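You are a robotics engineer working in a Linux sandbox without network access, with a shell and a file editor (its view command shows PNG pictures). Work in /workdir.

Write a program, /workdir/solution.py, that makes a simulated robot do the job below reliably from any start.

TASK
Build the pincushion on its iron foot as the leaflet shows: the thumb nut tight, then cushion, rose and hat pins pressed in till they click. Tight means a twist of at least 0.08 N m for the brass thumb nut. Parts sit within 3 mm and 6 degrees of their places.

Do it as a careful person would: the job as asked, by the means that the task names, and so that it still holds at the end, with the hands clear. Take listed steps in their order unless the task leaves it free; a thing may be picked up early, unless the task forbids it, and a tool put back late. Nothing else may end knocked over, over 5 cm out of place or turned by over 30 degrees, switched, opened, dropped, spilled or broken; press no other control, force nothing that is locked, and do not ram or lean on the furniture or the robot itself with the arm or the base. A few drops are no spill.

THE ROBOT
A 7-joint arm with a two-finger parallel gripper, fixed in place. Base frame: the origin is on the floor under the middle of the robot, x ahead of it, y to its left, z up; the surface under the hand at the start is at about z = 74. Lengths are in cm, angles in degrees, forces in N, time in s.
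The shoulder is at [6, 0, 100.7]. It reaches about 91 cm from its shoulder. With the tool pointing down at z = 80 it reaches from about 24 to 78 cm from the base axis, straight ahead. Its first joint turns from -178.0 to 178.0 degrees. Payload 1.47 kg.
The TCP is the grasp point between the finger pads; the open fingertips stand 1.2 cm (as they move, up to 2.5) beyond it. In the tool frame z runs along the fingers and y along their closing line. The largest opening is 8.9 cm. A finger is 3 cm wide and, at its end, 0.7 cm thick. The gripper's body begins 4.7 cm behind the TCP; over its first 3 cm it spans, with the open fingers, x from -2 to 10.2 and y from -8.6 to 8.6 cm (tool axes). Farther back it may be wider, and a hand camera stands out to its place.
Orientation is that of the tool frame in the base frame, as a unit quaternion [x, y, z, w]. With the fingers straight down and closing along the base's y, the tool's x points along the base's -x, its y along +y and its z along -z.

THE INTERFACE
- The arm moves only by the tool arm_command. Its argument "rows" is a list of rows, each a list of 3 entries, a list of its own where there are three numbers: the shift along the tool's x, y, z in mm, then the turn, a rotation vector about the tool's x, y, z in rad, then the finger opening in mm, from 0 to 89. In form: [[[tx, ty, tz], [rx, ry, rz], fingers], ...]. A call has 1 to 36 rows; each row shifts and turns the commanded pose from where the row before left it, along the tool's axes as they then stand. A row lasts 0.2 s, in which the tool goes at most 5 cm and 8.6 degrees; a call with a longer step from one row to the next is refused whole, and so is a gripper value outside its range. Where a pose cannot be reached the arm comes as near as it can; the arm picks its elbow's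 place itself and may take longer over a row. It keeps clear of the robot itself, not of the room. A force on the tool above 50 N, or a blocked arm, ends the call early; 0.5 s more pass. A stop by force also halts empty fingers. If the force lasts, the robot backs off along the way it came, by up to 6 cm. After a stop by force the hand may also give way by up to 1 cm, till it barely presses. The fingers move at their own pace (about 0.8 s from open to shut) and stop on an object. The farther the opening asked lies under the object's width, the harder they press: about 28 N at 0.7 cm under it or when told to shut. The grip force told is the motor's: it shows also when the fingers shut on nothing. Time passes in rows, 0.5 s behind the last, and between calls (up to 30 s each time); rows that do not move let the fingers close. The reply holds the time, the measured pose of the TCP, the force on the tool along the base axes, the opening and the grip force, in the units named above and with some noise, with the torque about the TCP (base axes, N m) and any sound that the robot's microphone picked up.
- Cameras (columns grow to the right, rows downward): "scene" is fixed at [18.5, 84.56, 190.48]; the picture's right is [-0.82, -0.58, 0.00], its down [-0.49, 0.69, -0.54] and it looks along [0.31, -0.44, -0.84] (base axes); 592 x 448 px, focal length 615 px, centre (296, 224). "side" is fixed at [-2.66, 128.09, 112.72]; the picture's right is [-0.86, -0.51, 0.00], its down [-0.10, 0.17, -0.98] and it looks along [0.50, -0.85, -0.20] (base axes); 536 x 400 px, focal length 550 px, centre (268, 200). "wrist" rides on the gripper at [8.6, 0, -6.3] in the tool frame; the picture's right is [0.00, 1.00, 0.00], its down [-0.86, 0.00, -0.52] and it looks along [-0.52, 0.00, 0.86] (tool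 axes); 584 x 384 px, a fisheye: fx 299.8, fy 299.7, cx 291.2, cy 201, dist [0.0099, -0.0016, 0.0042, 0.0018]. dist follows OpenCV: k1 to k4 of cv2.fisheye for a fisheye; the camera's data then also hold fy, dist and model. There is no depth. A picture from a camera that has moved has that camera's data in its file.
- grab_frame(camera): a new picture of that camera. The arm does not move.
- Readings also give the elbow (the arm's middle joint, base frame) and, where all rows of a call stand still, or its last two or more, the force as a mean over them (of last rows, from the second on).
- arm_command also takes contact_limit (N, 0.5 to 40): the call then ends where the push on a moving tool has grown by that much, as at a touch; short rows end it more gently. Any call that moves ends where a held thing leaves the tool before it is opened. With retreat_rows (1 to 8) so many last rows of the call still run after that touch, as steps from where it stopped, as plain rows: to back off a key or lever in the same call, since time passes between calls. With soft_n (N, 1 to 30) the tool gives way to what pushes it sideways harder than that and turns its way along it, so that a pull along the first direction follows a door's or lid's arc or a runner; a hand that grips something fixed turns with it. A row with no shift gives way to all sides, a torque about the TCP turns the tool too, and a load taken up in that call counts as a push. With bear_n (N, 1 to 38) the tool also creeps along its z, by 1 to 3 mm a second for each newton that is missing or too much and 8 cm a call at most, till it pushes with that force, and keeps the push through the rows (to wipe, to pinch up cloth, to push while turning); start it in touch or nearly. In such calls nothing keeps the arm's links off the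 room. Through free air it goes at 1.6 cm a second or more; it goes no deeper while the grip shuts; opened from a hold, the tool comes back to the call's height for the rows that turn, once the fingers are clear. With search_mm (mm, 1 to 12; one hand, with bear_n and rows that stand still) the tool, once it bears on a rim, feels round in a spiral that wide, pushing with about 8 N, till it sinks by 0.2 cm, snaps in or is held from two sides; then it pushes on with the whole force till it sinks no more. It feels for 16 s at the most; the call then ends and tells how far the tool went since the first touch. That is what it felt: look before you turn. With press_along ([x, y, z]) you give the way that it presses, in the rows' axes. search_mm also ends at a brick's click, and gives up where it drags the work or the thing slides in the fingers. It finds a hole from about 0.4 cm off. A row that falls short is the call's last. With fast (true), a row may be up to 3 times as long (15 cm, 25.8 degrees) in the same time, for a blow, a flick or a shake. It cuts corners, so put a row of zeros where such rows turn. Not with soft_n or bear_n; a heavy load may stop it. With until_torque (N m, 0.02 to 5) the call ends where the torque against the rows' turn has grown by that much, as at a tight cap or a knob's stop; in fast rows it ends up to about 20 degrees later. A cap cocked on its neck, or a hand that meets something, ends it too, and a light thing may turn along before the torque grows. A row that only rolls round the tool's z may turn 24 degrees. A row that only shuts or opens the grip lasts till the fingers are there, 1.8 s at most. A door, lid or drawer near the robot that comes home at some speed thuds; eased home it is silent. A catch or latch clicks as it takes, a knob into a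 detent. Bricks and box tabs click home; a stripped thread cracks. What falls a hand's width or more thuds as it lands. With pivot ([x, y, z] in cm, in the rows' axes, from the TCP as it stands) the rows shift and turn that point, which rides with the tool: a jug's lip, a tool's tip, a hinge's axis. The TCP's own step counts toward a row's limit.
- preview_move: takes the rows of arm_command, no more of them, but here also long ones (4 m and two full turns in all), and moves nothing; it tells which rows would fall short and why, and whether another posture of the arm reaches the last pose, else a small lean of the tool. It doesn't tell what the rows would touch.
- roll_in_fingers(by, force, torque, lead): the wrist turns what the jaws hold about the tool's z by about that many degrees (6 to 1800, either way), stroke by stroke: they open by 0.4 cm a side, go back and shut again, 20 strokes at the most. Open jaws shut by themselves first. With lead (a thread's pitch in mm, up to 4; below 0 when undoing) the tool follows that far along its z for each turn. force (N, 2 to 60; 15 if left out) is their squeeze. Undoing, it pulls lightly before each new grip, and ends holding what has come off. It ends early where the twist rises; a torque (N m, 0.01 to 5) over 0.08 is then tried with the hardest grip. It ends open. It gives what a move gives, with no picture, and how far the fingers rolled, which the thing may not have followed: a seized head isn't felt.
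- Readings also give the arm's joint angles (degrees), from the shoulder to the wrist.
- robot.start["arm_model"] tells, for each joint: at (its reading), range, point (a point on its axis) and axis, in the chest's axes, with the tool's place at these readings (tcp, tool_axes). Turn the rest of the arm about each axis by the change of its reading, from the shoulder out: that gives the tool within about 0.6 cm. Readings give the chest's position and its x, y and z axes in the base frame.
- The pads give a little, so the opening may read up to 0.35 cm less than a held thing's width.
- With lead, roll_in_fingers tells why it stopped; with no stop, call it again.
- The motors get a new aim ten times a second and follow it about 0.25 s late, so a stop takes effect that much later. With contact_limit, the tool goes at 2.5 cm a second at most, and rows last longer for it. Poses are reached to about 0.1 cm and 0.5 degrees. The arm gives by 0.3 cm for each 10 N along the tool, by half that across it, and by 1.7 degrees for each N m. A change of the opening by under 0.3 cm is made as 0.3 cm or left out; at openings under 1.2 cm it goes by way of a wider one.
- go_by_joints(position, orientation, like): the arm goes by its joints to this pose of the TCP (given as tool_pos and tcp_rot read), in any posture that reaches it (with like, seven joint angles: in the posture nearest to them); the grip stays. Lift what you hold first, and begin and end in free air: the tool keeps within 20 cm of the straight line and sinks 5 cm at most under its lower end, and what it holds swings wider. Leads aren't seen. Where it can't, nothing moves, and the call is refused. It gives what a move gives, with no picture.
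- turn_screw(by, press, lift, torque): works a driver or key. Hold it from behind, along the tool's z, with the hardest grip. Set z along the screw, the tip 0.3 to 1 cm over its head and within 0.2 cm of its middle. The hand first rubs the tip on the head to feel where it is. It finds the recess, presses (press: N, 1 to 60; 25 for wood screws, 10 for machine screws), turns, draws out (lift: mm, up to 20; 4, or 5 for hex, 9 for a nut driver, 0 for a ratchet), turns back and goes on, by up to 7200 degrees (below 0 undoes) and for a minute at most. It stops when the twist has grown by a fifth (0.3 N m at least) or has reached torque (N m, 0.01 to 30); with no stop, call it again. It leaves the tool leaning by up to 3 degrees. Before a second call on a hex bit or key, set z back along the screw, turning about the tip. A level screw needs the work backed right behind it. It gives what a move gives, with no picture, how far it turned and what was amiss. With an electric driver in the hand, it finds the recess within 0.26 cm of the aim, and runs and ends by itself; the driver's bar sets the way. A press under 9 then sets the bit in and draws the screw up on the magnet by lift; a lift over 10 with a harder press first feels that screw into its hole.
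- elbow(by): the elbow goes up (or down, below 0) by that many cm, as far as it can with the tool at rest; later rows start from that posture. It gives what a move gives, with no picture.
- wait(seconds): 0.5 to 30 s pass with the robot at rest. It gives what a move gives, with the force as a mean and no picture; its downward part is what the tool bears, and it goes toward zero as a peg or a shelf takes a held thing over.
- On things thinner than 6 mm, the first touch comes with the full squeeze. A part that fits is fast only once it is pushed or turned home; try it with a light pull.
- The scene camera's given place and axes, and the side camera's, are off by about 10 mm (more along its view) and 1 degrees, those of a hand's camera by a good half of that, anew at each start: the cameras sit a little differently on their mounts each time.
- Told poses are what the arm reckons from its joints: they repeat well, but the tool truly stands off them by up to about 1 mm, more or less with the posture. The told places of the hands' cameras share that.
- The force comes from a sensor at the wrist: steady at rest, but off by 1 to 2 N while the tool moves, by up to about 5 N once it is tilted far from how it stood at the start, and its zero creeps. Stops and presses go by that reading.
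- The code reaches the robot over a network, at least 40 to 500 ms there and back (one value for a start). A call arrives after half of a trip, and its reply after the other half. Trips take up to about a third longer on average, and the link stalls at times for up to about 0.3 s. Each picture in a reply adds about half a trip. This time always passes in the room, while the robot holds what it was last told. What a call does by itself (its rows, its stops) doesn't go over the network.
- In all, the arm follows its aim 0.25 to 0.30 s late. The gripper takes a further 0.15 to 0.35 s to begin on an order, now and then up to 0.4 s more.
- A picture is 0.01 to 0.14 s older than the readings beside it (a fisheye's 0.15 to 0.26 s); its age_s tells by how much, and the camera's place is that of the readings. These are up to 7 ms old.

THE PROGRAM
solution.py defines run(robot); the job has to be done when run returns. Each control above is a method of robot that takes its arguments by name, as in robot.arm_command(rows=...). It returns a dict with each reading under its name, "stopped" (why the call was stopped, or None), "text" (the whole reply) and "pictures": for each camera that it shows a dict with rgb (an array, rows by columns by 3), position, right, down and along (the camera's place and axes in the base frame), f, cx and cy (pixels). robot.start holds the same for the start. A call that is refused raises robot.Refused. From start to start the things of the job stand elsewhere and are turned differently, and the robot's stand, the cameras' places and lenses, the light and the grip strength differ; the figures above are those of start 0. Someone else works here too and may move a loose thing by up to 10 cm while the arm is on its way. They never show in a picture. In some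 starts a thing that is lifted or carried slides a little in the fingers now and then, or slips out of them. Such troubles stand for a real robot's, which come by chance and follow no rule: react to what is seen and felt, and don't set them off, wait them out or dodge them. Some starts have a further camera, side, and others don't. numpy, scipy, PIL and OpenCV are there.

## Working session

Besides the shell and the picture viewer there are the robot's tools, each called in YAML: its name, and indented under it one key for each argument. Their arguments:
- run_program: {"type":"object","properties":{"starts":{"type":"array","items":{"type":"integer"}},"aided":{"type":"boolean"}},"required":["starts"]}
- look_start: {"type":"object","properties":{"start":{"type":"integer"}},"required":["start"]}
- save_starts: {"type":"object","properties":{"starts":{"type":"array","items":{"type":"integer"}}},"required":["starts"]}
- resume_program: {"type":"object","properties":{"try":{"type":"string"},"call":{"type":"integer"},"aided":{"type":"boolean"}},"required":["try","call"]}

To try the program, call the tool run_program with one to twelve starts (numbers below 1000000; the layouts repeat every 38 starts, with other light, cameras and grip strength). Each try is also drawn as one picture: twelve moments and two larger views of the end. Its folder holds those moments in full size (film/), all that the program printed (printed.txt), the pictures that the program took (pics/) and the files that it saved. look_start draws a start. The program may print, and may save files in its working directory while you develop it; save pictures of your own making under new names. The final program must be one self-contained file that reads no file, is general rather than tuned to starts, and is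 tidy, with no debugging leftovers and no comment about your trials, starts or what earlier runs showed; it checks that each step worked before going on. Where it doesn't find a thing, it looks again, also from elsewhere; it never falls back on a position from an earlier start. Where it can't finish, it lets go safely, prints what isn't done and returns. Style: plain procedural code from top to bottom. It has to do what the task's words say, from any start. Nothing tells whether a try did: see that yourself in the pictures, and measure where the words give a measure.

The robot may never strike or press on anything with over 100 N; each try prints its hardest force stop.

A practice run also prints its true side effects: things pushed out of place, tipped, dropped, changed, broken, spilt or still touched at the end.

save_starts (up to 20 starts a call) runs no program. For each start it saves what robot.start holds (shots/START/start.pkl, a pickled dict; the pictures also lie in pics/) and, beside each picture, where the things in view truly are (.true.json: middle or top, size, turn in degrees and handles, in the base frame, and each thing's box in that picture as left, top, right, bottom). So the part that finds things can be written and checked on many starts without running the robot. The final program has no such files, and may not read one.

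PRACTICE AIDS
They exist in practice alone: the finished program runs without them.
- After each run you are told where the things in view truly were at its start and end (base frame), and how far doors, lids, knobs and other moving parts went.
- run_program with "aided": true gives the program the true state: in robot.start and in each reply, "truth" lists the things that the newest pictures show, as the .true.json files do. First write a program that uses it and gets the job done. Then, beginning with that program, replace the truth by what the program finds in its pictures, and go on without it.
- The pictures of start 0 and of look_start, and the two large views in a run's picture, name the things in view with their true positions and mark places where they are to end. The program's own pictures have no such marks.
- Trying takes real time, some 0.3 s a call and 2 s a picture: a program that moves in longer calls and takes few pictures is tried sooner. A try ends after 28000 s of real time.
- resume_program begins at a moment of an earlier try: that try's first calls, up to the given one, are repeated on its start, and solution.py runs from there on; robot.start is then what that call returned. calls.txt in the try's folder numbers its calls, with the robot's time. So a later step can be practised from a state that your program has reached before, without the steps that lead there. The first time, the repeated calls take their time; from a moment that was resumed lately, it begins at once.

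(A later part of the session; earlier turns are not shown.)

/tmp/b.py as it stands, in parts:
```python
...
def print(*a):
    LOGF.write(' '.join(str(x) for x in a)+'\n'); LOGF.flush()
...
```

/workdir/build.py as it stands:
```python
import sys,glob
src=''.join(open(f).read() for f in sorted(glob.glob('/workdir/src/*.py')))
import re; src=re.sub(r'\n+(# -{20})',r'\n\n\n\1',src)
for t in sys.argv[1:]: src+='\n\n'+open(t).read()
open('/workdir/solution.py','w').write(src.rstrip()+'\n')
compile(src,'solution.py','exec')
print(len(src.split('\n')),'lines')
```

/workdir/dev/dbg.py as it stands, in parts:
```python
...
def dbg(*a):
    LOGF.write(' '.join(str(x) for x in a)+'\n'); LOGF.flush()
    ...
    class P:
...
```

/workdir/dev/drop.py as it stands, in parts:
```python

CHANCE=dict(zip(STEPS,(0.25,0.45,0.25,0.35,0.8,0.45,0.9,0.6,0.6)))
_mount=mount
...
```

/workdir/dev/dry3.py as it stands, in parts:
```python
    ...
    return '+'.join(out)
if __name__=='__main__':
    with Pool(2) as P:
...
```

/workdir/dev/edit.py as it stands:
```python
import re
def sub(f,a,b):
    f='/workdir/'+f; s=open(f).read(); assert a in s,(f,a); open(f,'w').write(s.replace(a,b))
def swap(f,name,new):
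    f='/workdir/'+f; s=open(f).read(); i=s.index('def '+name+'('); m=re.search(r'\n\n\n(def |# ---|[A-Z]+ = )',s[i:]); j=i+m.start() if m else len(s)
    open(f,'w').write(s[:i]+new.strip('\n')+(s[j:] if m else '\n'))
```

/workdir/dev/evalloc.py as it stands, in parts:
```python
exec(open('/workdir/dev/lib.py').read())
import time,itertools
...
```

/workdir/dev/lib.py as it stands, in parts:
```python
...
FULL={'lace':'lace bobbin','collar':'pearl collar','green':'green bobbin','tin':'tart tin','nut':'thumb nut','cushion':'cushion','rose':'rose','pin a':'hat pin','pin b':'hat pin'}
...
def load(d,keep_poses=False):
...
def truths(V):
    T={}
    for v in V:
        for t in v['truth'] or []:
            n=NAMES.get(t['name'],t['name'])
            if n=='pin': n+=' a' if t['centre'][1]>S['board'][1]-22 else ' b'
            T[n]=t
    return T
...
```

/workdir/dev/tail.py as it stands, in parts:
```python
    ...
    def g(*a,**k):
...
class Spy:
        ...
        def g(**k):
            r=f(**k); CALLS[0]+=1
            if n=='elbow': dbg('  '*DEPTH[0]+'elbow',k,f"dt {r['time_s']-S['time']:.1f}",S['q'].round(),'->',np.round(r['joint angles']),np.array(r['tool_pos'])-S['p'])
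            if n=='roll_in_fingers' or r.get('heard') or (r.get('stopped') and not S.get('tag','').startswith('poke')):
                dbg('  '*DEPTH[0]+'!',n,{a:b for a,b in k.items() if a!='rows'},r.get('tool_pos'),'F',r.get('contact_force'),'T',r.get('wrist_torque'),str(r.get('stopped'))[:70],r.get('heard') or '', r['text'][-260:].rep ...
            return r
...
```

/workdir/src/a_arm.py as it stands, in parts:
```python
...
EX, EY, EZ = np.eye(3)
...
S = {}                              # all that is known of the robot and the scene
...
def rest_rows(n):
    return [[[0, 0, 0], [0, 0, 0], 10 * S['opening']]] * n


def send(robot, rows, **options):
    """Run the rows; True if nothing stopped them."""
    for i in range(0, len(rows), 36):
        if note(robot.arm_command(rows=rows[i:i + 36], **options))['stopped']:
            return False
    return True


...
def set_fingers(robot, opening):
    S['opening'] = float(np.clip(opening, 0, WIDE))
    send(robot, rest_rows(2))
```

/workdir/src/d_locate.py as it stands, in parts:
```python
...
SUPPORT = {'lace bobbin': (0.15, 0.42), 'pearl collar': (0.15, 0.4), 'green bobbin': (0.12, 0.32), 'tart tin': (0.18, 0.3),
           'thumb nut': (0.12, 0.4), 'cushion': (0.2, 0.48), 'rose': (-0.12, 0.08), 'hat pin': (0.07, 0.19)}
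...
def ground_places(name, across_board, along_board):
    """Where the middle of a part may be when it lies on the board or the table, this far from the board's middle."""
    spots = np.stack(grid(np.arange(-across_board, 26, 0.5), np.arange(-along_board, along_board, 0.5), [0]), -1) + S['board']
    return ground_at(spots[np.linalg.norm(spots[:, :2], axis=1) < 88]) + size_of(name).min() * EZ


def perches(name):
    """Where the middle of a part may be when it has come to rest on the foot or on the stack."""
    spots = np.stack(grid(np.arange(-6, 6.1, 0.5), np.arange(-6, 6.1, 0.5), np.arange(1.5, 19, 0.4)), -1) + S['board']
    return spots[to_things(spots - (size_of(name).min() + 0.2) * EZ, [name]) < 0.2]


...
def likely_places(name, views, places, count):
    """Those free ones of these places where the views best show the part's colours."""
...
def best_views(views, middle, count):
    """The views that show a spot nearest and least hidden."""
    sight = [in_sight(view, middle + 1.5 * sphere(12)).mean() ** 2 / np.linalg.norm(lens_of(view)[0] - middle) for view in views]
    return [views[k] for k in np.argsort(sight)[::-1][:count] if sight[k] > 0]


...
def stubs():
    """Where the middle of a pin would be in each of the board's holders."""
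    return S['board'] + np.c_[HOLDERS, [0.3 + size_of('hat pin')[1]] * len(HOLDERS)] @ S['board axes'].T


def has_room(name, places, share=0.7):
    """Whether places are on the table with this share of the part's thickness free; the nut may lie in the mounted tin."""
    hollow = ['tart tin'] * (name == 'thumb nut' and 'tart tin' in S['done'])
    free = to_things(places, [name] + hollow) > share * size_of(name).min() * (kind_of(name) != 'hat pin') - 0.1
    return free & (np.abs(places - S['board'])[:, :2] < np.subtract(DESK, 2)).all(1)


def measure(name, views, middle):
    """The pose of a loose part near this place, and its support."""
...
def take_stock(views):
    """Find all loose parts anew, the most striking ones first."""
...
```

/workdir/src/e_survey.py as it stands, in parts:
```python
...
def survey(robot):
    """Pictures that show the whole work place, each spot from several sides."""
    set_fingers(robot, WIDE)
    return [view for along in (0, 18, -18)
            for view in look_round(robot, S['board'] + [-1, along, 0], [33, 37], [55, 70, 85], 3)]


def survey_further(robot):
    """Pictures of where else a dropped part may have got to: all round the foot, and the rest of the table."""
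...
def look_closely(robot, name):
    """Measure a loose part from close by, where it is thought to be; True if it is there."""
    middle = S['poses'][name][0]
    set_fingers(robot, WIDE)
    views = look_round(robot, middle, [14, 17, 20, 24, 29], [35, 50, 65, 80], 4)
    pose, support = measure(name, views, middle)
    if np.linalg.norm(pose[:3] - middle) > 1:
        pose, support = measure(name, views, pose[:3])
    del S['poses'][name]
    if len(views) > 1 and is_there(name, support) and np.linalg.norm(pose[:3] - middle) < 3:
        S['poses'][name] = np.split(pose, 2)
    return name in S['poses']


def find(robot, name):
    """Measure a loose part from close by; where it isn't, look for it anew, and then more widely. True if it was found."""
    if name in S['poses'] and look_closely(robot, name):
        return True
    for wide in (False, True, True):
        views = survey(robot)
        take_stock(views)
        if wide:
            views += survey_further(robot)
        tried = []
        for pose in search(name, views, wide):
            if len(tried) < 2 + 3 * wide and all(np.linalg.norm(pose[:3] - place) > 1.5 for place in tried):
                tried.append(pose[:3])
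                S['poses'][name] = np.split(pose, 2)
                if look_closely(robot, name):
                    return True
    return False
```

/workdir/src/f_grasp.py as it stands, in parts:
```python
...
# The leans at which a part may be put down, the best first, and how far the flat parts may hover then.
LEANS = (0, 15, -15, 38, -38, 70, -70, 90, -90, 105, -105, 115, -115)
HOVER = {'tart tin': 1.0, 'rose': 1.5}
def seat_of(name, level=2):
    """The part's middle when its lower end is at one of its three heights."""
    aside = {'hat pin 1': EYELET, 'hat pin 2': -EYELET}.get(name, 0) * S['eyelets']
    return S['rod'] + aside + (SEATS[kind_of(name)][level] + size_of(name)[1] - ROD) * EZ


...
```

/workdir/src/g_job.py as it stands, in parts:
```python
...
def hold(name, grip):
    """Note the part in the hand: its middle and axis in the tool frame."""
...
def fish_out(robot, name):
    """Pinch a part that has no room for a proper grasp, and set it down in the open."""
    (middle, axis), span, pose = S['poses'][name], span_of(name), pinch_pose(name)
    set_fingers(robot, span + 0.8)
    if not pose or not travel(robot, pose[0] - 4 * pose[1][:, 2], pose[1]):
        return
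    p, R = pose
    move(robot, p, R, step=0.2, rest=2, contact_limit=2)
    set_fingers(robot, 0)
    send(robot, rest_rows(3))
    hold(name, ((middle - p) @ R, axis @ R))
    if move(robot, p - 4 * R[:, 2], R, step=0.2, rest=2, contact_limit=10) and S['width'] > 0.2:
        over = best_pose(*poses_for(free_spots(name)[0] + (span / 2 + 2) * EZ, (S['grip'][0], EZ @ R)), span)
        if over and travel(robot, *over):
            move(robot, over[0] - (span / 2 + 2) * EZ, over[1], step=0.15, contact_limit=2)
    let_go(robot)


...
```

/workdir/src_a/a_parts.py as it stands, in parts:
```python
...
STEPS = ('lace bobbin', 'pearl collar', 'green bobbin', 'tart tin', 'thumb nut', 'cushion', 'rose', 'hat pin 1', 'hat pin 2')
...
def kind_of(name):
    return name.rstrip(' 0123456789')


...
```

```bash
cd /workdir && cat > /tmp/e.py <<'E'
exec(open('/workdir/dev/edit.py').read())
sub('src/f_grasp.py','90, -90, 105, -105, 115, -115)','90, -90, 100, -100, 105, -105, 115, -115)')
swap('src/d_locate.py','search','''
def search(name, views, effort=0):
    """Poses in which the views may show a loose part, the likeliest first.

    With an effort of 1 it is also looked for on the foot and the stack, and with 2 on all of the table.
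    """
    S['poses'].pop(name, None)
    across_board, along_board, count = (36, 62, 9) if effort > 1 else (26, 46, 5)
    likely = likely_places(name, views, ground_places(name, across_board, along_board), count)
    if effort:
        likely += likely_places(name, views, perches(name), 4)
    for places in [stubs()[has_room(name, stubs())]] * (kind_of(name) == 'hat pin') + [likely]:
        fits = [measure(name, best_views(views, place, 4), place) for place in places]
        fits = [found for found, place in zip(fits, places) if np.linalg.norm(found[0][:3] - place) < 4]
        for pose, support in sorted(fits, key=lambda found: -found[1]):
            if support > SUPPORT[kind_of(name)][0]:
                yield pose
''')
swap('src/e_survey.py','find','''
def find(robot, name):
    """Measure a loose part from close by; where it isn't, look for it anew, and then more widely. True if it was found."""
    if name in S['poses'] and look_closely(robot, name):
        return True
    for effort in (1, 2, 2):
        views = survey(robot)
        take_stock(views)
        if effort > 1:
            S['poses'][name] = seat_of(name, 0) + 0.8 * EZ, EZ   # keeps the hand off a part that lies on the stack
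            views += survey_further(robot)
        tried = []
        for pose in search(name, views, effort):
            if len(tried) < 1 + 2 * effort and all(np.linalg.norm(pose[:3] - place) > 1.5 for place in tried):
                tried.append(pose[:3])
                S['poses'][name] = np.split(pose, 2)
                if look_closely(robot, name):
                    return True
    return False
''')
sub('src/e_survey.py','np.linalg.norm(pose[:3] - middle) < 3:','np.linalg.norm(pose[:3] - middle) < 4:')
sub('src/g_job.py','''    set_fingers(robot, 0)
    send(robot, rest_rows(3))
    hold(name, ((middle - p)''','''    while S['opening'] > 0 and S['width'] < S['opening'] + 0.3:
        set_fingers(robot, S['opening'] - 0.35)
        send(robot, rest_rows(2))
    hold(name, ((middle - p)''')
E
python3 /tmp/e.py; grep -h -B3 "close_on" runs/025_start2*/dbg.txt | grep -A3 "pick_up.*rose" | grep close_on | cut -c1-150 | head -20
cat > dev/evalperch.py <<'E'
exec(open('/workdir/dev/lib.py').read())
import time
from multiprocessing import Pool
def job(d):
    V=load(d); out=[]
    # groups of consecutive survey views
    i=0; groups=[]
    while i<len(V):
        if V[i]['tag']=='survey':
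            j=i
            while j<len(V) and V[j]['tag']=='survey' and j-i<9: j+=1
            groups.append((i,j)); i=j
        else: i+=1
    for i,j in groups[1:]:
        k=i-1
        while ':' not in (V[k]['tag'] or ''): k-=1
        name=V[k]['tag'].split(':')[1]
        T=truths(V[i:j+4]); short={v:k for k,v in FULL.items()}.get(kind_of(name))
        t=T.get(short)
        if kind_of(name)=='hat pin' or not t: continue
        c=np.array(t['centre'])
        if c[2]<77.5 or np.linalg.norm((c-S['board'])[:2])>6: continue
        S['done']=list(STEPS[:STEPS.index(name)]); S['poses']={n:(seat_of(n),EZ) for n in S['done']}
        t0=time.time(); got=list(search(name,V[i:j],1))
        out.append(f"{d[-3:]} {name} {c-S['board']} tilt {t.get('tilt')} -> {[round(float(np.linalg.norm(g[:3]-c)),1) for g in got]} {time.time()-t0:.0f}s")
    return out
if __name__=='__main__':
    with Pool(2) as P:
        for o in P.imap(job,sorted(glob.glob('runs/025_*')+glob.glob('runs/024_*'))):
            for l in o: print(l,flush=True)
E
timeout 550 python3 dev/evalperch.py
```

```text
    < close_on t1821 cpu0.0 True p [42.47 14.45 76.99] F [-0.3, 0.4, 0.5] T [-0.04, -0.08, 0.0] w 2.92 clicks 0
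    < close_on t2112 cpu0.0 True p [48.05  3.71 77.93] F [-0.5, 0.7, 0.5] T [-0.08, -0.1, 0.01] w 3.13 clicks 0
    < close_on t1156 cpu0.0 True p [42.18 33.66 77.  ] F [0.8, -0.1, 0.7] T [0.0, 0.07, -0.01] w 3.2 clicks 0
    < close_on t1504 cpu0.0 True p [71.09 24.68 78.11] F [1.0, -0.2, 0.8] T [0.02, 0.13, -0.02] w 2.91 clicks 0
    < close_on t2574 cpu0.0 True p [46.97  4.45 76.96] F [-0.8, 0.0, 0.0] T [-0.02, -0.15, 0.01] w 2.88 clicks 0
    < close_on t3082 cpu0.0 True p [46.08 35.73 76.97] F [-0.8, 0.6, -0.5] T [-0.14, -0.12, 0.09] w 2.84 clicks 0
    < close_on t3234 cpu0.0 True p [45.48 33.18 76.77] F [-0.8, 0.8, 0.4] T [-0.07, -0.08, 0.05] w 3.0 clicks 0
    < close_on t3297 cpu0.0 True p [45.71 34.94 77.05] F [-0.6, 0.4, 0.0] T [-0.08, -0.08, -0.04] w 2.96 clicks 0
    < close_on t1979 cpu0.0 True p [44.15 22.63 76.96] F [0.2, -0.1, -0.2] T [0.05, 0.05, -0.01] w 2.89 clicks 0
    < close_on t2294 cpu0.0 True p [64.51  4.55 77.96] F [0.4, -0.6, -0.8] T [0.17, 0.02, 0.07] w 2.89 clicks 0
    < close_on t2345 cpu0.0 True p [64.61  5.88 78.13] F [0.2, -0.5, -0.8] T [0.14, 0.02, 0.04] w 2.83 clicks 0
    < close_on t2456 cpu0.0 True p [71.31 27.04 78.09] F [-0.1, -0.2, -0.3] T [0.03, 0.01, 0.02] w 2.68 clicks 0
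    < close_on t2539 cpu0.0 True p [38.42 43.25 77.07] F [0.0, -0.6, -0.2] T [0.12, 0.02, 0.0] w 2.76 clicks 0
    < close_on t2436 cpu0.0 True p [52.94 12.35 78.  ] F [-0.2, 0.0, 0.3] T [0.03, -0.08, 0.02] w 2.82 clicks 0
    < close_on t2687 cpu0.0 True p [63.7  14.31 93.66] F [0.0, -0.1, 1.0] T [0.03, -0.03, 0.02] w 3.14 clicks 0
    < close_on t1296 cpu0.0 True p [44.76 20.26 77.  ] F [-1.2, -1.1, -0.2] T [0.15, -0.21, -0.02] w 2.96 clicks 0
    < close_on t1555 cpu0.0 True p [59.54 18.36 93.81] F [-2.2, -1.1, -0.2] T [0.14, -0.37, -0.02] w 3.13 clicks 0
    < close_on t1816 cpu0.0 True p [61.49 25.82 78.08] F [-1.7, -1.2, 2.7] T [0.15, -0.27, 0.01] w 2.79 clicks 0
    < close_on t1874 cpu0.0 True p [40.9  41.51 76.86] F [-1.1, -1.4, -0.9] T [0.18, -0.28, -0.01] w 2.88 clicks 0
    < close_on t1930 cpu0.0 True p [63.34 -4.06 77.81] F [-1.3, -0.4, 1.0] T [-0.05, -0.19, -0.31] w 2.92 clicks 0
201 thumb nut [-1.68 -0.31 12.89] tilt 0 -> [0.1, 0.1, 0.2] 6s
201 rose [-0.38 -1.41 16.69] tilt 38 -> [0.2] 5s
204 thumb nut [ 1.55  0.81 12.9 ] tilt 0 -> [0.1, 0.1, 0.1, 0.1] 6s
204 rose [-0.05 -1.19 16.7 ] tilt 34 -> [0.1, 46.4] 5s
205 thumb nut [-1.59  0.38 12.9 ] tilt 0 -> [0.1, 0.0, 0.0] 6s
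205 rose [ 0.31 -1.32 16.6 ] tilt 39 -> [0.1, 39.8, 40.9, 37.3] 6s
206 rose [-1.08  1.3  16.61] tilt 38 -> [0.2, 52.4] 5s
209 thumb nut [ 0.07  0.07 13.01] tilt 0 -> [] 6s
209 thumb nut [ 0.07  0.07 13.01] tilt 0 -> [] 5s
209 thumb nut [ 0.07  0.07 13.01] tilt 0 -> [] 6s
209 thumb nut [ 0.07  0.07 13.01] tilt 0 -> [] 5s
209 thumb nut [ 0.07  0.07 13.01] tilt 0 -> [] 6s
212 rose [-0.93  0.72 16.6 ] tilt 39 -> [0.1] 6s
212 rose [-0.93  0.72 16.6 ] tilt 39 -> [0.2] 5s
213 rose [ 0.68 -1.25 16.6 ] tilt 39 -> [0.2, 48.5] 5s
213 rose [ 0.68 -1.25 16.6 ] tilt 39 -> [0.2] 6s
214 thumb nut [-0.77  1.63 12.89] tilt 0 -> [0.1, 0.1, 0.0] 6s
214 thumb nut [-0.77  1.63 12.89] tilt 0 -> [0.1, 0.1, 0.1] 5s
214 rose [ 0.93  0.93 16.69] tilt 34 -> [0.1, 33.4] 5s
215 thumb nut [-1.68  1.04 13.32] tilt 6 -> [0.2, 0.2, 0.1, 0.1] 6s
215 thumb nut [-1.68  1.04 13.32] tilt 6 -> [0.1, 0.1, 0.2, 0.1] 6s
216 thumb nut [-3.05 -3.65  2.82] tilt 0 -> [0.2] 5s
216 thumb nut [-3.05 -3.65  2.82] tilt 0 -> [0.1, 0.1, 0.2] 5s
216 rose [-0.15  0.75 16.72] tilt 38 -> [0.2] 5s
216 rose [-0.15  0.75 16.72] tilt 38 -> [0.2] 6s
217 rose [ 0.85  0.08 16.61] tilt 39 -> [0.1] 5s
217 rose [ 0.85  0.08 16.61] tilt 39 -> [0.1] 5s
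217 rose [-0.95  0.98 16.71] tilt 35 -> [0.2] 4s
218 thumb nut [-0.28  1.62 12.88] tilt 0 -> [0.1, 0.1, 0.1] 5s
218 thumb nut [-0.28  1.62 12.88] tilt 0 -> [0.1, 0.1, 0.1] 6s
218 rose [-0.98  0.42 16.68] tilt 34 -> [0.1] 5s
218 rose [-0.08  1.42 16.58] tilt 38 -> [1.3] 5s
219 rose [ 0.29 -1.5  16.59] tilt 39 -> [0.1] 5s
219 rose [ 0.29 -1.5  16.59] tilt 39 -> [0.1, 35.8] 6s
221 rose [-1.36  0.22 16.6 ] tilt 39 -> [0.1] 5s
221 rose [-1.36  0.22 16.6 ] tilt 39 -> [0.1] 6s
223 rose [ 0.71 -1.32 16.68] tilt 36 -> [0.1, 47.6, 49.0] 5s
223 rose [ 0.71 -1.32 16.68] tilt 36 -> [0.1, 45.3, 50.1] 5s
```

```bash
cd /workdir && for s in 212 221; do d=runs/025_start$s; n=$(grep -n "TESTDROP hat pin 2" $d/dbg.txt | head -1 | cut -d: -f1); sed -n "$n,\$p" $d/dbg.txt | grep -v -E "travel True|fit \[|elbow|> survey|< survey|> line_up" | cut -c1-230; done; python3 - <<'E'
import pickle,numpy as np
for s in (212,220,221):
    L=pickle.load(open(f'runs/025_start{s}/log.pkl','rb')); S=L['S']
    print(s,S['board'].round(1),S['leaflet'].round(1),S['leaflet reach'],np.round(S['leaflet axes'][:,0],2))
    seen=None
    for v in L['views'][::-1]:
        c=[(t['name'],t['centre'],t.get('tilt'),t.get('yaw')) for t in v['truth'] or [] if t['name'] in('pearl hat pin','pearl collar') and t['centre'][2]<79]
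        if c: print('  ',v['n'],len(L['views']),c); break
E
```

```text
      TESTDROP hat pin 2 [0.48 4.81 2.47]
  ! arm_command {} [60.06, 0.81, 100.5] F [-0.6, 0.7, 0.2] T [-0.09, -0.12, 0.03] None thud 
  < let_go t2333 cpu0.0 None p [ 60.08   0.82 106.79] F [-0.6, 0.7, 0.3] T [-0.1, -0.11, 0.02] w 3.36 clicks 0
  > secure t2333 call 900 hat pin 2
    > see_on_stack t2333 call 900 hat pin 2
    < see_on_stack t2349 cpu0.9 (None, (view, view, view)) err [-0.18 -3.95 -0.02] true [59.6, 0.0, 92.6] tilt 1 yaw -44.0
  < secure t2349 cpu0.9 False 
  > find t2349 call 907 hat pin 2
    < take_stock t2398 cpu4.7 None 
    < take_stock t2456 cpu4.4 None hat pin 2[76.97 19.54 74.73]
      > regroup t2536 call 978 
      < regroup t2547 cpu0.0 None 
    < take_stock t2638 cpu4.6 None hat pin 2[42.14 36.89 74.81]
      measure [341, 342, 343, 344] [77.02 19.56 74.67] [77.01 19.59 74.67  0.99  0.13  0.05] 0.38
    < look_closely t2778 cpu1.6 True ([77.01 19.59 74.67], [0.99 0.13 0.05]) err [0.01 0.09 0.07] true [77.0, 19.5, 74.6] tilt 88 yaw 96.0
  < find t2778 cpu54.9 True ([77.01 19.59 74.67], [0.99 0.13 0.05]) err [0.01 0.09 0.07] true [77.0, 19.5, 74.6] tilt 88 yaw 96.0
  < plan_grasp t2778 cpu0.7 None 
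  > fish_out t2778 call 1059 hat pin 2
    < pinch_pose t2778 cpu1.5 ([76.3  20.59 76.93], R(z[ 0.15 -0.21 -0.97],x[ 0.55 -0.79  0.26])) 
    ! arm_command {'contact_limit': 10} [76.28, 20.64, 77.42] F [-0.8, 0.9, 0.3] T [-0.1, -0.15, 0.02] stopped in row 3: the held thing left the tool; the commanded pose is   
    < let_go t2809 cpu0.0 None p [75.74 21.36 83.63] F [-1.1, 0.9, 0.0] T [-0.13, -0.19, 0.02] w 0.99 clicks 0
  < fish_out t2809 cpu1.6 None p [75.74 21.36 83.63] F [-1.1, 0.9, 0.0] T [-0.13, -0.19, 0.02] w 0.99 clicks 0
  > find t2809 call 1069 hat pin 2
    < take_stock t2860 cpu4.9 None 
    < take_stock t2918 cpu4.9 None hat pin 2[ 79.3  -23.82  76.6 ]
      measure [383, 384, 385, 386] [ 82.31 -23.81  76.56] [ 81.12 -23.76  76.81   0.55   0.04   0.84] 0.16
      measure [383, 384, 385, 386] [ 81.12 -23.76  76.81] [ 81.12 -23.76  76.81   0.54   0.04   0.84] 0.16
    < look_closely t3059 cpu2.6 False 
    < take_stock t3110 cpu4.8 None hat pin 2[ 79.06 -23.81  76.8 ]
      measure [416, 417, 418, 419] [ 81.07 -23.87  75.49] [ 83.95 -23.51  76.22  -0.77   0.13  -0.62] 0.12
      measure [416, 417, 418, 419] [ 83.95 -23.51  76.22] [ 84.91 -23.45  76.19  -0.8    0.13  -0.59] 0.15
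    < look_closely t3265 cpu2.3 False 
      measure [420, 421, 422, 423] [ 82.89 -23.94  75.82] [ 85.25 -23.28  75.85  -0.81  -0.    -0.59] 0.27
      measure [420, 421, 422, 423] [ 85.25 -23.28  75.85] [ 86.02 -23.26  75.85  -0.8    0.01  -0.59] 0.32
    < look_closely t3288 cpu2.1 False 
      measure [424, 425, 426, 427] [ 78.94 -23.79  76.77] [ 82.08 -23.49  76.    -0.87  -0.03  -0.49] -0.01
      measure [424, 425, 426, 427] [ 82.08 -23.49  76.  ] [ 82.14 -23.74  75.01  -0.97  -0.01   0.23] 0.04
    < look_closely t3309 cpu2.6 False 
  < find t3309 cpu67.2 False 
  > secure t3309 call 1249 hat pin 2
    > see_on_stack t3309 call 1249 hat pin 2
    < see_on_stack t3328 cpu0.9 (None, (view, view, view)) err [-0.18 -3.95 -0.02] true [59.6, 0.0, 92.6] tilt 1 yaw -44.0
  < secure t3328 cpu0.9 False 
< do_step t3328 cpu128.4 False 
> withdraw t3328 call 1256 
< withdraw t3334 cpu0.0 None 
      TESTDROP hat pin 2 [1.36 0.44 2.74]
  ! arm_command {} [65.75, 16.22, 100.89] F [-1.0, -0.4, -1.2] T [0.05, -0.15, -0.02] None thud 
  < let_go t1753 cpu0.0 None p [ 65.73  16.25 107.24] F [-1.0, -0.4, -1.1] T [0.04, -0.16, -0.02] w 3.48 clicks 0
  > secure t1753 call 678 hat pin 2
    > see_on_stack t1753 call 678 hat pin 2
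    < see_on_stack t1767 cpu0.9 (None, (view, view, view)) err [-0.21 -4.24 -0.02] true [64.6, 20.0, 92.6] tilt 1 yaw -65.0
  < secure t1767 cpu0.9 False 
  > find t1767 call 685 hat pin 2
    < take_stock t1817 cpu4.5 None 
    < take_stock t1873 cpu5.1 None 
    < take_stock t2035 cpu4.8 None 
  < find t2132 cpu53.9 False 
  > secure t2132 call 815 hat pin 2
    > see_on_stack t2132 call 815 hat pin 2
    < see_on_stack t2164 cpu0.9 (None, (view, view, view)) err [-0.21 -4.24 -0.02] true [64.6, 20.0, 92.6] tilt 1 yaw -65.0
  < secure t2164 cpu0.9 False 
< do_step t2164 cpu57.8 False 
> withdraw t2164 call 822 
< withdraw t2172 cpu0.1 None 
212 [59.5 -1.9 75.1] [76.7 -2.  74. ] 21.05 [ 1.   -0.01  0.  ]
   430 431 [('pearl hat pin', [76.4, 18.4, 74.5], 83, 74.0)]
220 [59.5 12.7 75.1] [75.5 12.8 74. ] 21.05 [ 1.   -0.02  0.  ]
   101 102 [('pearl collar', [20.3, 3.2, 74.6], 0, 136.0), ('pearl hat pin', [54.0, -6.5, 78.4], 0, -90.0), ('pearl hat pin', [54.0, -11.3, 78.4], 0, -90.0)]
221 [64.5 17.9 75.1] [81.  17.9 74. ] 21.05 [1. 0. 0.]
   262 263 [('pearl hat pin', [61.9, 68.0, 74.5], 83, -88.0)]
```

```bash
cd /workdir && python3 - <<'E'
exec(open('/workdir/dev/edit.py').read())
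sub('src/e_survey.py','for effort in (1, 2, 2):','for effort in (1, 2, 1, 2):')
sub('dev/drop.py','(0.25,0.45,0.25,0.35,0.8,0.45,0.9,0.6,0.6)','(0.2,0.3,0.2,0.6,0.5,0.2,0.9,0.4,0.4)')
open('dev/drop.py','a').write('''
_plan=plan_grasp
def plan_grasp(name):
    done=S.setdefault('fished',set())
    rng=S.setdefault('fishrng',np.random.default_rng(int(abs(S['board'][0]*1e4+S['board'][1]*1e3))+1))
    if name not in done and S['poses'][name][0][2]<77.6 and name in ('rose','hat pin 1','hat pin 2','thumb nut'):
        done.add(name)
        if rng.random()<{'rose':0.8,'thumb nut':0.2}.get(name,0.5):
            dbg('      TESTFISH',name); return None
    return _plan(name)
_hold=hold
def hold(name,grip):
    if S.get('tag','').startswith('fish_out'): dbg('      pinched',S['opening'],S['width'],S['reply']['finger_force'])
    return _hold(name,grip)
''')
E
python3 build.py dev/dbg.py dev/tail.py dev/drop.py && python3 -c "import ast;ast.parse(open('/workdir/solution.py').read())" && sed -n '/^def fish_out/,/^# ---/p' solution.py
```

```text
1753 lines
def fish_out(robot, name):
    """Pinch a part that has no room for a proper grasp, and set it down in the open."""
    (middle, axis), span, pose = S['poses'][name], span_of(name), pinch_pose(name)
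    set_fingers(robot, span + 0.8)
    if not pose or not travel(robot, pose[0] - 4 * pose[1][:, 2], pose[1]):
        return
    p, R = pose
    move(robot, p, R, step=0.2, rest=2, contact_limit=2)
    while S['opening'] > 0 and S['width'] < S['opening'] + 0.3:
        set_fingers(robot, S['opening'] - 0.35)
        send(robot, rest_rows(2))
    hold(name, ((middle - p) @ R, axis @ R))
    if move(robot, p - 4 * R[:, 2], R, step=0.2, rest=2, contact_limit=10) and S['width'] > 0.2:
        over = best_pose(*poses_for(free_spots(name)[0] + (span / 2 + 2) * EZ, (S['grip'][0], EZ @ R)), span)
        if over and travel(robot, *over):
            move(robot, over[0] - (span / 2 + 2) * EZ, over[1], step=0.15, contact_limit=2)
    let_go(robot)


# ---------------------------------------------------------------- putting a part on the stack
```

run_program:
  starts: [224,225,226,227,228,229,230,231,232,233,234,235]
  aided: true

```text
start 224: the program ran to its end; ended at 1975 s after 772 calls; force stops 0; side effects: none; picture: runs/026_start224/film.png
truly, at the start (base frame, cm): lace bobbin middle [64.6, 39.2, 77.3], turned 92.0 degrees; pearl collar middle [55.0, 44.0, 75.7], turned 136.0 degrees; green ribbon bobbin middle [70.6, 30.4, 76.6], turned -57.0 degrees; tart tin middle [65.5, 6.0, 75.7], turned -90.0 degrees; brass thumb nut middle [67.4, -0.7, 76.1], turned -40.0 degrees; velvet cushion middle [45.9, 7.2, 76.7], turned 179.0 degrees; ivory paper rose middle [42.5, 14.3, 75.0], turned -40.0 degrees; pearl hat pin middle [54.0, -1.5, 78.4], turned -90.0 degrees; pearl hat pin middle [54.0, -6.3, 78.4], turned -90.0 degrees
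truly, at the end (base frame, cm): lace bobbin middle [59.6, 17.9, 80.3], turned 78.0 degrees; pearl collar middle [59.5, 17.9, 83.1], turned 112.0 degrees; green ribbon bobbin middle [59.6, 17.9, 85.2], turned -71.0 degrees; tart tin middle [59.5, 17.9, 87.3], turned -24.0 degrees; brass thumb nut middle [59.6, 17.9, 88.1], turned -54.0 degrees; velvet cushion middle [59.5, 17.9, 88.9], turned -90.0 degrees; ivory paper rose middle [66.6, -2.2, 76.0], turned 99.0 degrees; pearl hat pin middle [54.0, -1.5, 78.4], turned -90.0 degrees; pearl hat pin middle [54.0, -6.3, 78.4], turned -90.0 degrees; iron foot middle [59.6, 17.9, 81.7], turned -90.0 degrees; lilac project board middle [59.5, 18.0, 75.3], turned -90.0 degrees
Not done: rose, hat pin 1, hat pin 2
t 1975

start 225: the program ran to its end; ended at 1688 s after 717 calls; force stops 0; side effects: none; picture: runs/026_start225/film.png
truly, at the start (base frame, cm): lace bobbin middle [69.2, 13.9, 77.3], turned 85.0 degrees; pearl collar middle [71.8, -7.3, 75.7], turned 18.0 degrees; green ribbon bobbin middle [57.1, 24.5, 76.6], turned -27.0 degrees; tart tin middle [65.5, -14.0, 75.7], turned -90.0 degrees; brass thumb nut middle [69.1, -23.4, 76.1], turned -38.0 degrees; velvet cushion middle [55.0, -13.3, 77.0], turned -37.0 degrees; ivory paper rose middle [49.2, 0.4, 76.2], turned 158.0 degrees; pearl hat pin middle [54.0, -21.5, 78.4], turned -90.0 degrees; pearl hat pin middle [54.0, -26.3, 78.4], turned -90.0 degrees; iron foot middle [59.5, -2.0, 81.7], turned -90.0 degrees; lilac project board middle [59.5, -2.0, 75.3], turned -90.0 degrees
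truly, at the end (base frame, cm): lace bobbin middle [59.5, -2.0, 80.3], turned 72.0 degrees; pearl collar middle [59.5, -2.0, 83.1], turned 67.0 degrees; green ribbon bobbin middle [59.5, -2.0, 85.2], turned -77.0 degrees; tart tin middle [59.5, -1.9, 87.3], turned -103.0 degrees; brass thumb nut middle [59.5, -2.0, 88.1], turned -23.0 degrees; velvet cushion middle [59.5, -1.9, 88.9], turned -90.0 degrees; ivory paper rose middle [59.5, -2.0, 91.0], turned -141.0 degrees; pearl hat pin middle [59.5, -4.0, 92.6], turned -71.0 degrees; pearl hat pin middle [59.5, 0.1, 92.6], turned -46.0 degrees; iron foot middle [59.5, -2.0, 81.7], turned -91.0 degrees; lilac project board middle [59.5, -2.0, 75.3], turned -90.0 degrees
The pincushion is built.
t 1688

start 226: the program ran to its end; ended at 2179 s after 906 calls; force stops 0; side effects: none; picture: runs/026_start226/film.png
truly, at the start (base frame, cm): lace bobbin middle [76.5, 6.2, 77.3], turned 98.0 degrees; pearl collar middle [72.3, 29.7, 75.7], turned -86.0 degrees; green ribbon bobbin middle [67.0, 39.7, 75.7], turned -173.0 degrees; tart tin middle [75.5, -5.1, 75.7], turned 28.0 degrees; brass thumb nut middle [78.1, -11.9, 75.2], turned 71.0 degrees; velvet cushion middle [55.2, -3.2, 77.0], turned -137.0 degrees; ivory paper rose middle [53.4, 12.5, 76.2], turned -172.0 degrees; pearl hat pin middle [59.0, -11.5, 78.4], turned -90.0 degrees; pearl hat pin middle [59.0, -16.3, 78.4], turned -90.0 degrees; cream t-shirt middle [64.3, -54.1, 77.2], its own corners (two of the hem, then the upper outer ends) [[56.4, -54.5, 74.1], [63.6, -53.7, 74.1], [69.2, -63.9, 74.1], [58.8, -46.4, 74.1]], the middle of its top edge [72.7, -56.3, 74.5], 21% lying open
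truly, at the end (base frame, cm): lace bobbin middle [64.5, 8.0, 80.3], turned 86.0 degrees; pearl collar middle [64.5, 8.0, 83.1], turned -92.0 degrees; green ribbon bobbin middle [64.5, 8.1, 85.2], turned -174.0 degrees; tart tin middle [64.5, 8.1, 87.3], turned -37.0 degrees; brass thumb nut middle [64.5, 8.0, 88.1], turned -159.0 degrees; velvet cushion middle [64.5, 8.1, 88.9], turned -90.0 degrees; ivory paper rose middle [64.6, 8.0, 91.0], turned -130.0 degrees; pearl hat pin middle [64.6, 6.0, 92.6], turned -79.0 degrees; pearl hat pin middle [64.5, 10.1, 92.6], turned -34.0 degrees; iron foot middle [64.5, 8.0, 81.7], turned -91.0 degrees; lilac project board middle [64.5, 8.0, 75.3], turned -90.0 degrees
The pincushion is built.
t 2179

start 227: the program ran to its end; ended at 2012 s after 843 calls; force stops 0; side effects: none; picture: runs/026_start227/film.png
truly, at the start (base frame, cm): lace bobbin middle [68.4, 15.6, 77.3], turned 72.0 degrees; pearl collar middle [59.9, 33.0, 75.7], turned 167.0 degrees; green ribbon bobbin middle [59.0, 16.3, 76.6], turned 25.0 degrees; tart tin middle [68.9, -2.9, 75.7], turned -94.0 degrees; brass thumb nut middle [71.2, -11.8, 76.1], turned -120.0 degrees; velvet cushion middle [63.6, -21.8, 76.5], turned 58.0 degrees; ivory paper rose middle [50.7, 17.1, 76.2], turned 81.0 degrees; pearl hat pin middle [54.0, -11.5, 78.4], turned -90.0 degrees; pearl hat pin middle [54.0, -16.3, 78.4], turned -90.0 degrees; iron foot middle [59.5, 8.0, 81.7], turned -90.0 degrees; lilac project board middle [59.5, 8.0, 75.3], turned -90.0 degrees
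truly, at the end (base frame, cm): lace bobbin middle [59.4, 8.0, 80.3], turned 77.0 degrees; pearl collar middle [59.5, 8.0, 83.1], turned 148.0 degrees; green ribbon bobbin middle [59.5, 8.0, 85.2], turned -53.0 degrees; tart tin middle [59.5, 8.0, 87.3], turned -58.0 degrees; brass thumb nut middle [59.5, 8.0, 88.1], turned -155.0 degrees; velvet cushion middle [59.5, 8.0, 88.9], turned 90.0 degrees; ivory paper rose middle [59.6, 7.9, 91.0], turned -143.0 degrees; pearl hat pin middle [59.5, 5.9, 92.6], turned 90.0 degrees; pearl hat pin middle [59.5, 10.0, 92.6], turned -35.0 degrees; iron foot middle [59.5, 8.0, 81.7], turned -91.0 degrees; lilac project board middle [59.5, 8.0, 75.3], turned -90.0 degrees
The pincushion is built.
t 2012

start 228: the program ran to its end; ended at 2012 s after 787 calls; force stops 0; side effects: none; picture: runs/026_start228/film.png
truly, at the start (base frame, cm): lace bobbin middle [61.4, 42.5, 77.3], turned -100.0 degrees; pearl collar middle [55.1, 48.5, 75.7], turned 18.0 degrees; green ribbon bobbin middle [71.8, 25.5, 76.6], turned -177.0 degrees; tart tin middle [68.8, 17.4, 75.7], turned -7.0 degrees; brass thumb nut middle [73.2, 9.7, 75.0], turned 106.0 degrees; velvet cushion middle [64.9, -2.6, 75.9], turned 142.0 degrees; ivory paper rose middle [47.2, 51.9, 76.2], turned 146.0 degrees; pearl hat pin middle [54.0, 8.5, 78.4], turned -90.0 degrees; pearl hat pin middle [54.0, 3.7, 78.4], turned -90.0 degrees; iron foot middle [59.5, 28.0, 81.7], turned -90.0 degrees; lilac project board middle [59.5, 28.0, 75.3], turned -90.0 degrees
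truly, at the end (base frame, cm): lace bobbin middle [59.5, 28.1, 80.3], turned -114.0 degrees; pearl collar middle [59.5, 28.0, 83.1], turned 59.0 degrees; green ribbon bobbin middle [59.5, 28.0, 85.2], turned -127.0 degrees; tart tin middle [59.5, 28.0, 87.3], turned 1.0 degrees; brass thumb nut middle [59.5, 28.1, 88.1], turned -30.0 degrees; velvet cushion middle [59.5, 28.0, 88.9], turned -91.0 degrees; ivory paper rose middle [59.5, 28.0, 91.0], turned -129.0 degrees; pearl hat pin middle [59.5, 26.0, 92.6], turned -23.0 degrees; pearl hat pin middle [59.5, 30.1, 92.6], turned -88.0 degrees; iron foot middle [59.5, 28.1, 81.7], turned -90.0 degrees; lilac project board middle [59.5, 28.0, 75.3], turned -90.0 degrees
The pincushion is built.
t 2012

start 229: the program ran to its end; ended at 2149 s after 890 calls; force stops 0; side effects: none; picture: runs/026_start229/film.png
truly, at the start (base frame, cm): lace bobbin middle [68.4, 42.7, 77.3], turned -13.0 degrees; pearl collar middle [67.1, 35.3, 75.7], turned 87.0 degrees; green ribbon bobbin middle [61.9, 15.3, 76.6], turned 73.0 degrees; tart tin middle [70.3, 10.7, 75.7], turned -19.0 degrees; brass thumb nut middle [68.1, 1.4, 76.1], turned -5.0 degrees; velvet cushion middle [47.4, 10.6, 77.0], turned -150.0 degrees; ivory paper rose middle [43.4, 25.6, 75.1], turned -125.0 degrees; pearl hat pin middle [54.0, 3.5, 78.4], turned -90.0 degrees; pearl hat pin middle [54.0, -1.3, 78.4], turned -90.0 degrees; iron foot middle [59.5, 23.0, 81.7], turned -90.0 degrees; lilac project board middle [59.5, 23.0, 75.3], turned -90.0 degrees
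truly, at the end (base frame, cm): lace bobbin middle [59.5, 23.0, 80.3], turned -27.0 degrees; pearl collar middle [59.5, 23.0, 83.1], turned -63.0 degrees; green ribbon bobbin middle [59.5, 23.0, 85.2], turned 9.0 degrees; tart tin middle [59.5, 23.0, 87.3], turned 126.0 degrees; brass thumb nut middle [59.5, 23.0, 88.1], turned 25.0 degrees; velvet cushion middle [59.5, 23.0, 88.9], turned 89.0 degrees; ivory paper rose middle [59.5, 22.9, 91.0], turned 132.0 degrees; pearl hat pin middle [59.5, 21.0, 92.6], turned 101.0 degrees; pearl hat pin middle [59.5, 25.0, 92.6], turned -60.0 degrees; iron foot middle [59.5, 23.0, 81.7], turned -91.0 degrees; lilac project board middle [59.5, 23.0, 75.3], turned -90.0 degrees
The pincushion is built.
t 2149

start 230: the program ran to its end; ended at 1269 s after 475 calls; force stops 0; side effects: none; picture: runs/026_start230/film.png
truly, at the start (base frame, cm): lace bobbin middle [68.4, 20.0, 77.3], turned -105.0 degrees; pearl collar middle [68.5, 33.3, 75.7], turned -13.0 degrees; green ribbon bobbin middle [60.1, 26.8, 76.6], turned -112.0 degrees; tart tin middle [70.6, -5.8, 75.7], turned 17.0 degrees; brass thumb nut middle [75.5, -14.2, 75.0], turned 64.0 degrees; velvet cushion middle [61.5, -24.7, 75.9], turned -62.0 degrees; ivory paper rose middle [50.5, 32.5, 76.2], turned 38.0 degrees; pearl hat pin middle [54.0, -11.5, 78.4], turned -90.0 degrees; pearl hat pin middle [54.0, -16.3, 78.4], turned -90.0 degrees
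truly, at the end (base frame, cm): lace bobbin middle [59.5, 8.0, 80.3], turned -170.0 degrees; pearl collar middle [59.5, 8.0, 83.1], turned -21.0 degrees; green ribbon bobbin middle [19.7, 11.4, 75.7], turned -174.0 degrees; tart tin middle [70.6, -5.8, 75.7], turned 17.0 degrees; brass thumb nut middle [75.5, -14.2, 75.0], turned 64.0 degrees; velvet cushion middle [61.5, -24.7, 75.9], turned -62.0 degrees; ivory paper rose middle [50.5, 32.5, 76.2], turned 38.0 degrees; pearl hat pin middle [54.0, -11.5, 78.4], turned -90.0 degrees; pearl hat pin middle [54.0, -16.3, 78.4], turned -90.0 degrees; iron foot middle [59.5, 8.0, 81.7], turned -90.0 degrees; lilac project board middle [59.5, 8.0, 75.3], turned -90.0 degrees
Not done: green bobbin, tart tin, thumb nut, cushion, rose, hat pin 1, hat pin 2
t 1269

start 231: the program ran to its end; ended at 1772 s after 745 calls; force stops 0; side effects: none; picture: runs/026_start231/film.png
truly, at the start (base frame, cm): lace bobbin middle [53.8, 29.4, 77.3], turned 131.0 degrees; pearl collar middle [69.6, 30.9, 75.7], turned -76.0 degrees; green ribbon bobbin middle [58.7, 47.8, 76.0], turned 169.0 degrees; tart tin middle [65.5, 6.0, 75.7], turned -90.0 degrees; brass thumb nut middle [65.1, 0.4, 76.1], turned -170.0 degrees; velvet cushion middle [71.7, -9.5, 76.7], turned -79.0 degrees; ivory paper rose middle [47.0, 18.1, 76.2], turned 56.0 degrees; pearl hat pin middle [54.0, -1.5, 78.4], turned -90.0 degrees; pearl hat pin middle [54.0, -6.3, 78.4], turned -90.0 degrees; iron foot middle [59.5, 18.0, 81.7], turned -90.0 degrees; lilac project board middle [59.5, 18.0, 75.3], turned -90.0 degrees
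truly, at the end (base frame, cm): lace bobbin middle [59.5, 18.1, 80.3], turned 117.0 degrees; pearl collar middle [59.5, 18.0, 83.1], turned -135.0 degrees; green ribbon bobbin middle [59.5, 18.1, 85.2], turned 84.0 degrees; tart tin middle [59.5, 18.1, 87.3], turned 11.0 degrees; brass thumb nut middle [59.5, 18.0, 88.1], turned 94.0 degrees; velvet cushion middle [59.5, 18.1, 88.9], turned -90.0 degrees; ivory paper rose middle [59.5, 18.0, 91.0], turned 142.0 degrees; pearl hat pin middle [59.6, 16.0, 92.6], turned -75.0 degrees; pearl hat pin middle [59.6, 20.1, 92.6], turned -63.0 degrees; iron foot middle [59.5, 18.0, 81.7], turned -91.0 degrees; lilac project board middle [59.5, 18.0, 75.3], turned -90.0 degrees
The pincushion is built.
t 1772

start 232: the program ran to its end; ended at 3190 s after 1276 calls; force stops 0; side effects: none; picture: runs/026_start232/film.png
truly, at the start (base frame, cm): lace bobbin middle [61.6, 42.5, 76.9], turned -155.0 degrees; pearl collar middle [67.9, 37.3, 75.7], turned -37.0 degrees; green ribbon bobbin middle [60.8, 32.3, 76.6], turned 11.0 degrees; tart tin middle [68.7, -2.5, 75.7], turned 86.0 degrees; brass thumb nut middle [76.8, -5.1, 76.1], turned 114.0 degrees; velvet cushion middle [72.9, -16.5, 76.6], turned -132.0 degrees; ivory paper rose middle [54.2, 27.1, 76.2], turned 90.0 degrees; pearl hat pin middle [59.0, -6.5, 78.4], turned -90.0 degrees; pearl hat pin middle [59.0, -11.3, 78.4], turned -90.0 degrees
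truly, at the end (base frame, cm): lace bobbin middle [64.6, 13.0, 80.3], turned 174.0 degrees; pearl collar middle [64.6, 13.0, 83.1], turned -166.0 degrees; green ribbon bobbin middle [64.6, 13.0, 85.2], turned 29.0 degrees; tart tin middle [64.6, 13.0, 87.3], turned 167.0 degrees; brass thumb nut middle [64.5, 13.0, 88.1], turned 154.0 degrees; velvet cushion middle [64.6, 13.0, 88.9], turned -90.0 degrees; ivory paper rose middle [64.6, 12.9, 91.0], turned -142.0 degrees; pearl hat pin middle [64.6, 15.1, 92.6], turned -65.0 degrees; pearl hat pin middle [33.7, 4.1, 74.5], turned 146.0 degrees; iron foot middle [64.5, 13.0, 81.7], turned -90.0 degrees; lilac project board middle [64.5, 13.0, 75.3], turned -90.0 degrees
Not done: hat pin 2
t 3190

start 233: the program ran to its end; ended at 3784 s after 1740 calls; force stops 0; side effects: none; picture: runs/026_start233/film.png
truly, at the start (base frame, cm): lace bobbin middle [63.2, 40.0, 76.2], turned -1.0 degrees; pearl collar middle [70.9, 26.6, 75.7], turned -14.0 degrees; green ribbon bobbin middle [62.2, 25.1, 76.6], turned 13.0 degrees; tart tin middle [64.0, -4.9, 75.7], turned 175.0 degrees; brass thumb nut middle [71.6, -4.8, 76.1], turned -127.0 degrees; velvet cushion middle [70.6, -19.1, 77.0], turned -115.0 degrees; ivory paper rose middle [45.8, 16.2, 74.9], turned 21.0 degrees; pearl hat pin middle [54.0, -11.5, 78.4], turned -90.0 degrees; pearl hat pin middle [54.0, -16.3, 78.4], turned -90.0 degrees; iron foot middle [59.5, 8.0, 81.7], turned -90.0 degrees; lilac project board middle [59.5, 8.0, 75.3], turned -90.0 degrees
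truly, at the end (base frame, cm): lace bobbin middle [59.6, 8.0, 80.3], turned -84.0 degrees; pearl collar middle [59.6, 8.0, 83.1], turned -29.0 degrees; green ribbon bobbin middle [59.5, 8.0, 85.2], turned -6.0 degrees; tart tin middle [59.6, 8.0, 87.3], turned 151.0 degrees; brass thumb nut middle [59.6, 8.0, 88.1], turned -72.0 degrees; velvet cushion middle [59.6, 8.0, 88.9], turned -88.0 degrees; ivory paper rose middle [59.6, 7.9, 91.0], turned -152.0 degrees; pearl hat pin middle [59.5, 10.0, 92.6], turned -64.0 degrees; pearl hat pin middle [59.6, 5.9, 92.6], turned 30.0 degrees; iron foot middle [59.6, 8.0, 81.7], turned -90.0 degrees; lilac project board middle [59.5, 8.0, 75.3], turned -90.0 degrees
The pincushion is built.
t 3784

start 234: the program ran to its end; ended at 1528 s after 636 calls; force stops 0; side effects: none; picture: runs/026_start234/film.png
truly, at the start (base frame, cm): lace bobbin middle [56.9, 49.9, 77.3], turned 89.0 degrees; pearl collar middle [67.6, 43.4, 75.7], turned 116.0 degrees; green ribbon bobbin middle [60.5, 36.5, 76.6], turned -133.0 degrees; tart tin middle [63.6, 12.6, 75.7], turned 89.0 degrees; brass thumb nut middle [63.7, 3.0, 76.1], turned -35.0 degrees; velvet cushion middle [51.8, 12.1, 77.0], turned 10.0 degrees; ivory paper rose middle [45.1, 47.4, 75.1], turned 51.0 degrees; pearl hat pin middle [54.0, 3.5, 78.4], turned -90.0 degrees; pearl hat pin middle [54.0, -1.3, 78.4], turned -90.0 degrees; iron foot middle [59.5, 23.0, 81.7], turned -90.0 degrees; lilac project board middle [59.5, 23.0, 75.3], turned -90.0 degrees
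truly, at the end (base frame, cm): lace bobbin middle [59.6, 23.0, 80.3], turned 62.0 degrees; pearl collar middle [59.5, 22.9, 83.1], turned 132.0 degrees; green ribbon bobbin middle [59.5, 23.0, 85.2], turned -120.0 degrees; tart tin middle [59.5, 22.9, 87.3], turned 95.0 degrees; brass thumb nut middle [59.6, 23.0, 88.1], turned -16.0 degrees; velvet cushion middle [59.5, 22.9, 88.9], turned 88.0 degrees; ivory paper rose middle [59.5, 22.9, 91.0], turned 82.0 degrees; pearl hat pin middle [59.5, 20.9, 92.6], turned 152.0 degrees; pearl hat pin middle [59.6, 25.0, 92.6], turned -60.0 degrees; iron foot middle [59.6, 23.0, 81.7], turned -90.0 degrees; lilac project board middle [59.5, 23.0, 75.3], turned -90.0 degrees
The pincushion is built.
t 1528

start 235: the program ran to its end; ended at 1739 s after 739 calls; force stops 0; side effects: none; picture: runs/026_start235/film.png
truly, at the start (base frame, cm): lace bobbin middle [58.1, 53.4, 76.2], turned -152.0 degrees; pearl collar middle [54.3, 36.8, 75.7], turned 85.0 degrees; green ribbon bobbin middle [53.7, 31.4, 76.6], turned -127.0 degrees; tart tin middle [65.5, 11.0, 75.7], turned -90.0 degrees; brass thumb nut middle [71.7, 2.9, 76.1], turned 121.0 degrees; velvet cushion middle [67.1, -4.9, 77.0], turned -126.0 degrees; ivory paper rose middle [44.0, 30.1, 75.1], turned 147.0 degrees; pearl hat pin middle [54.0, 3.5, 78.4], turned -90.0 degrees; pearl hat pin middle [54.0, -1.3, 78.4], turned -90.0 degrees; iron foot middle [59.5, 23.0, 81.7], turned -90.0 degrees; lilac project board middle [59.5, 23.0, 75.3], turned -90.0 degrees
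truly, at the end (base frame, cm): lace bobbin middle [59.5, 23.0, 80.3], turned -173.0 degrees; pearl collar middle [59.5, 23.1, 83.1], turned 66.0 degrees; green ribbon bobbin middle [59.5, 23.0, 85.2], turned 180.0 degrees; tart tin middle [59.5, 23.1, 87.3], turned -76.0 degrees; brass thumb nut middle [59.5, 23.0, 88.1], turned 35.0 degrees; velvet cushion middle [59.5, 23.1, 88.9], turned -91.0 degrees; ivory paper rose middle [59.4, 23.0, 91.0], turned 138.0 degrees; pearl hat pin middle [59.4, 21.0, 92.6], turned 31.0 degrees; pearl hat pin middle [59.5, 25.1, 92.6], turned -60.0 degrees; iron foot middle [59.5, 23.0, 81.7], turned -90.0 degrees; lilac project board middle [59.5, 23.0, 75.3], turned -90.0 degrees
The pincushion is built.
t 1739
```

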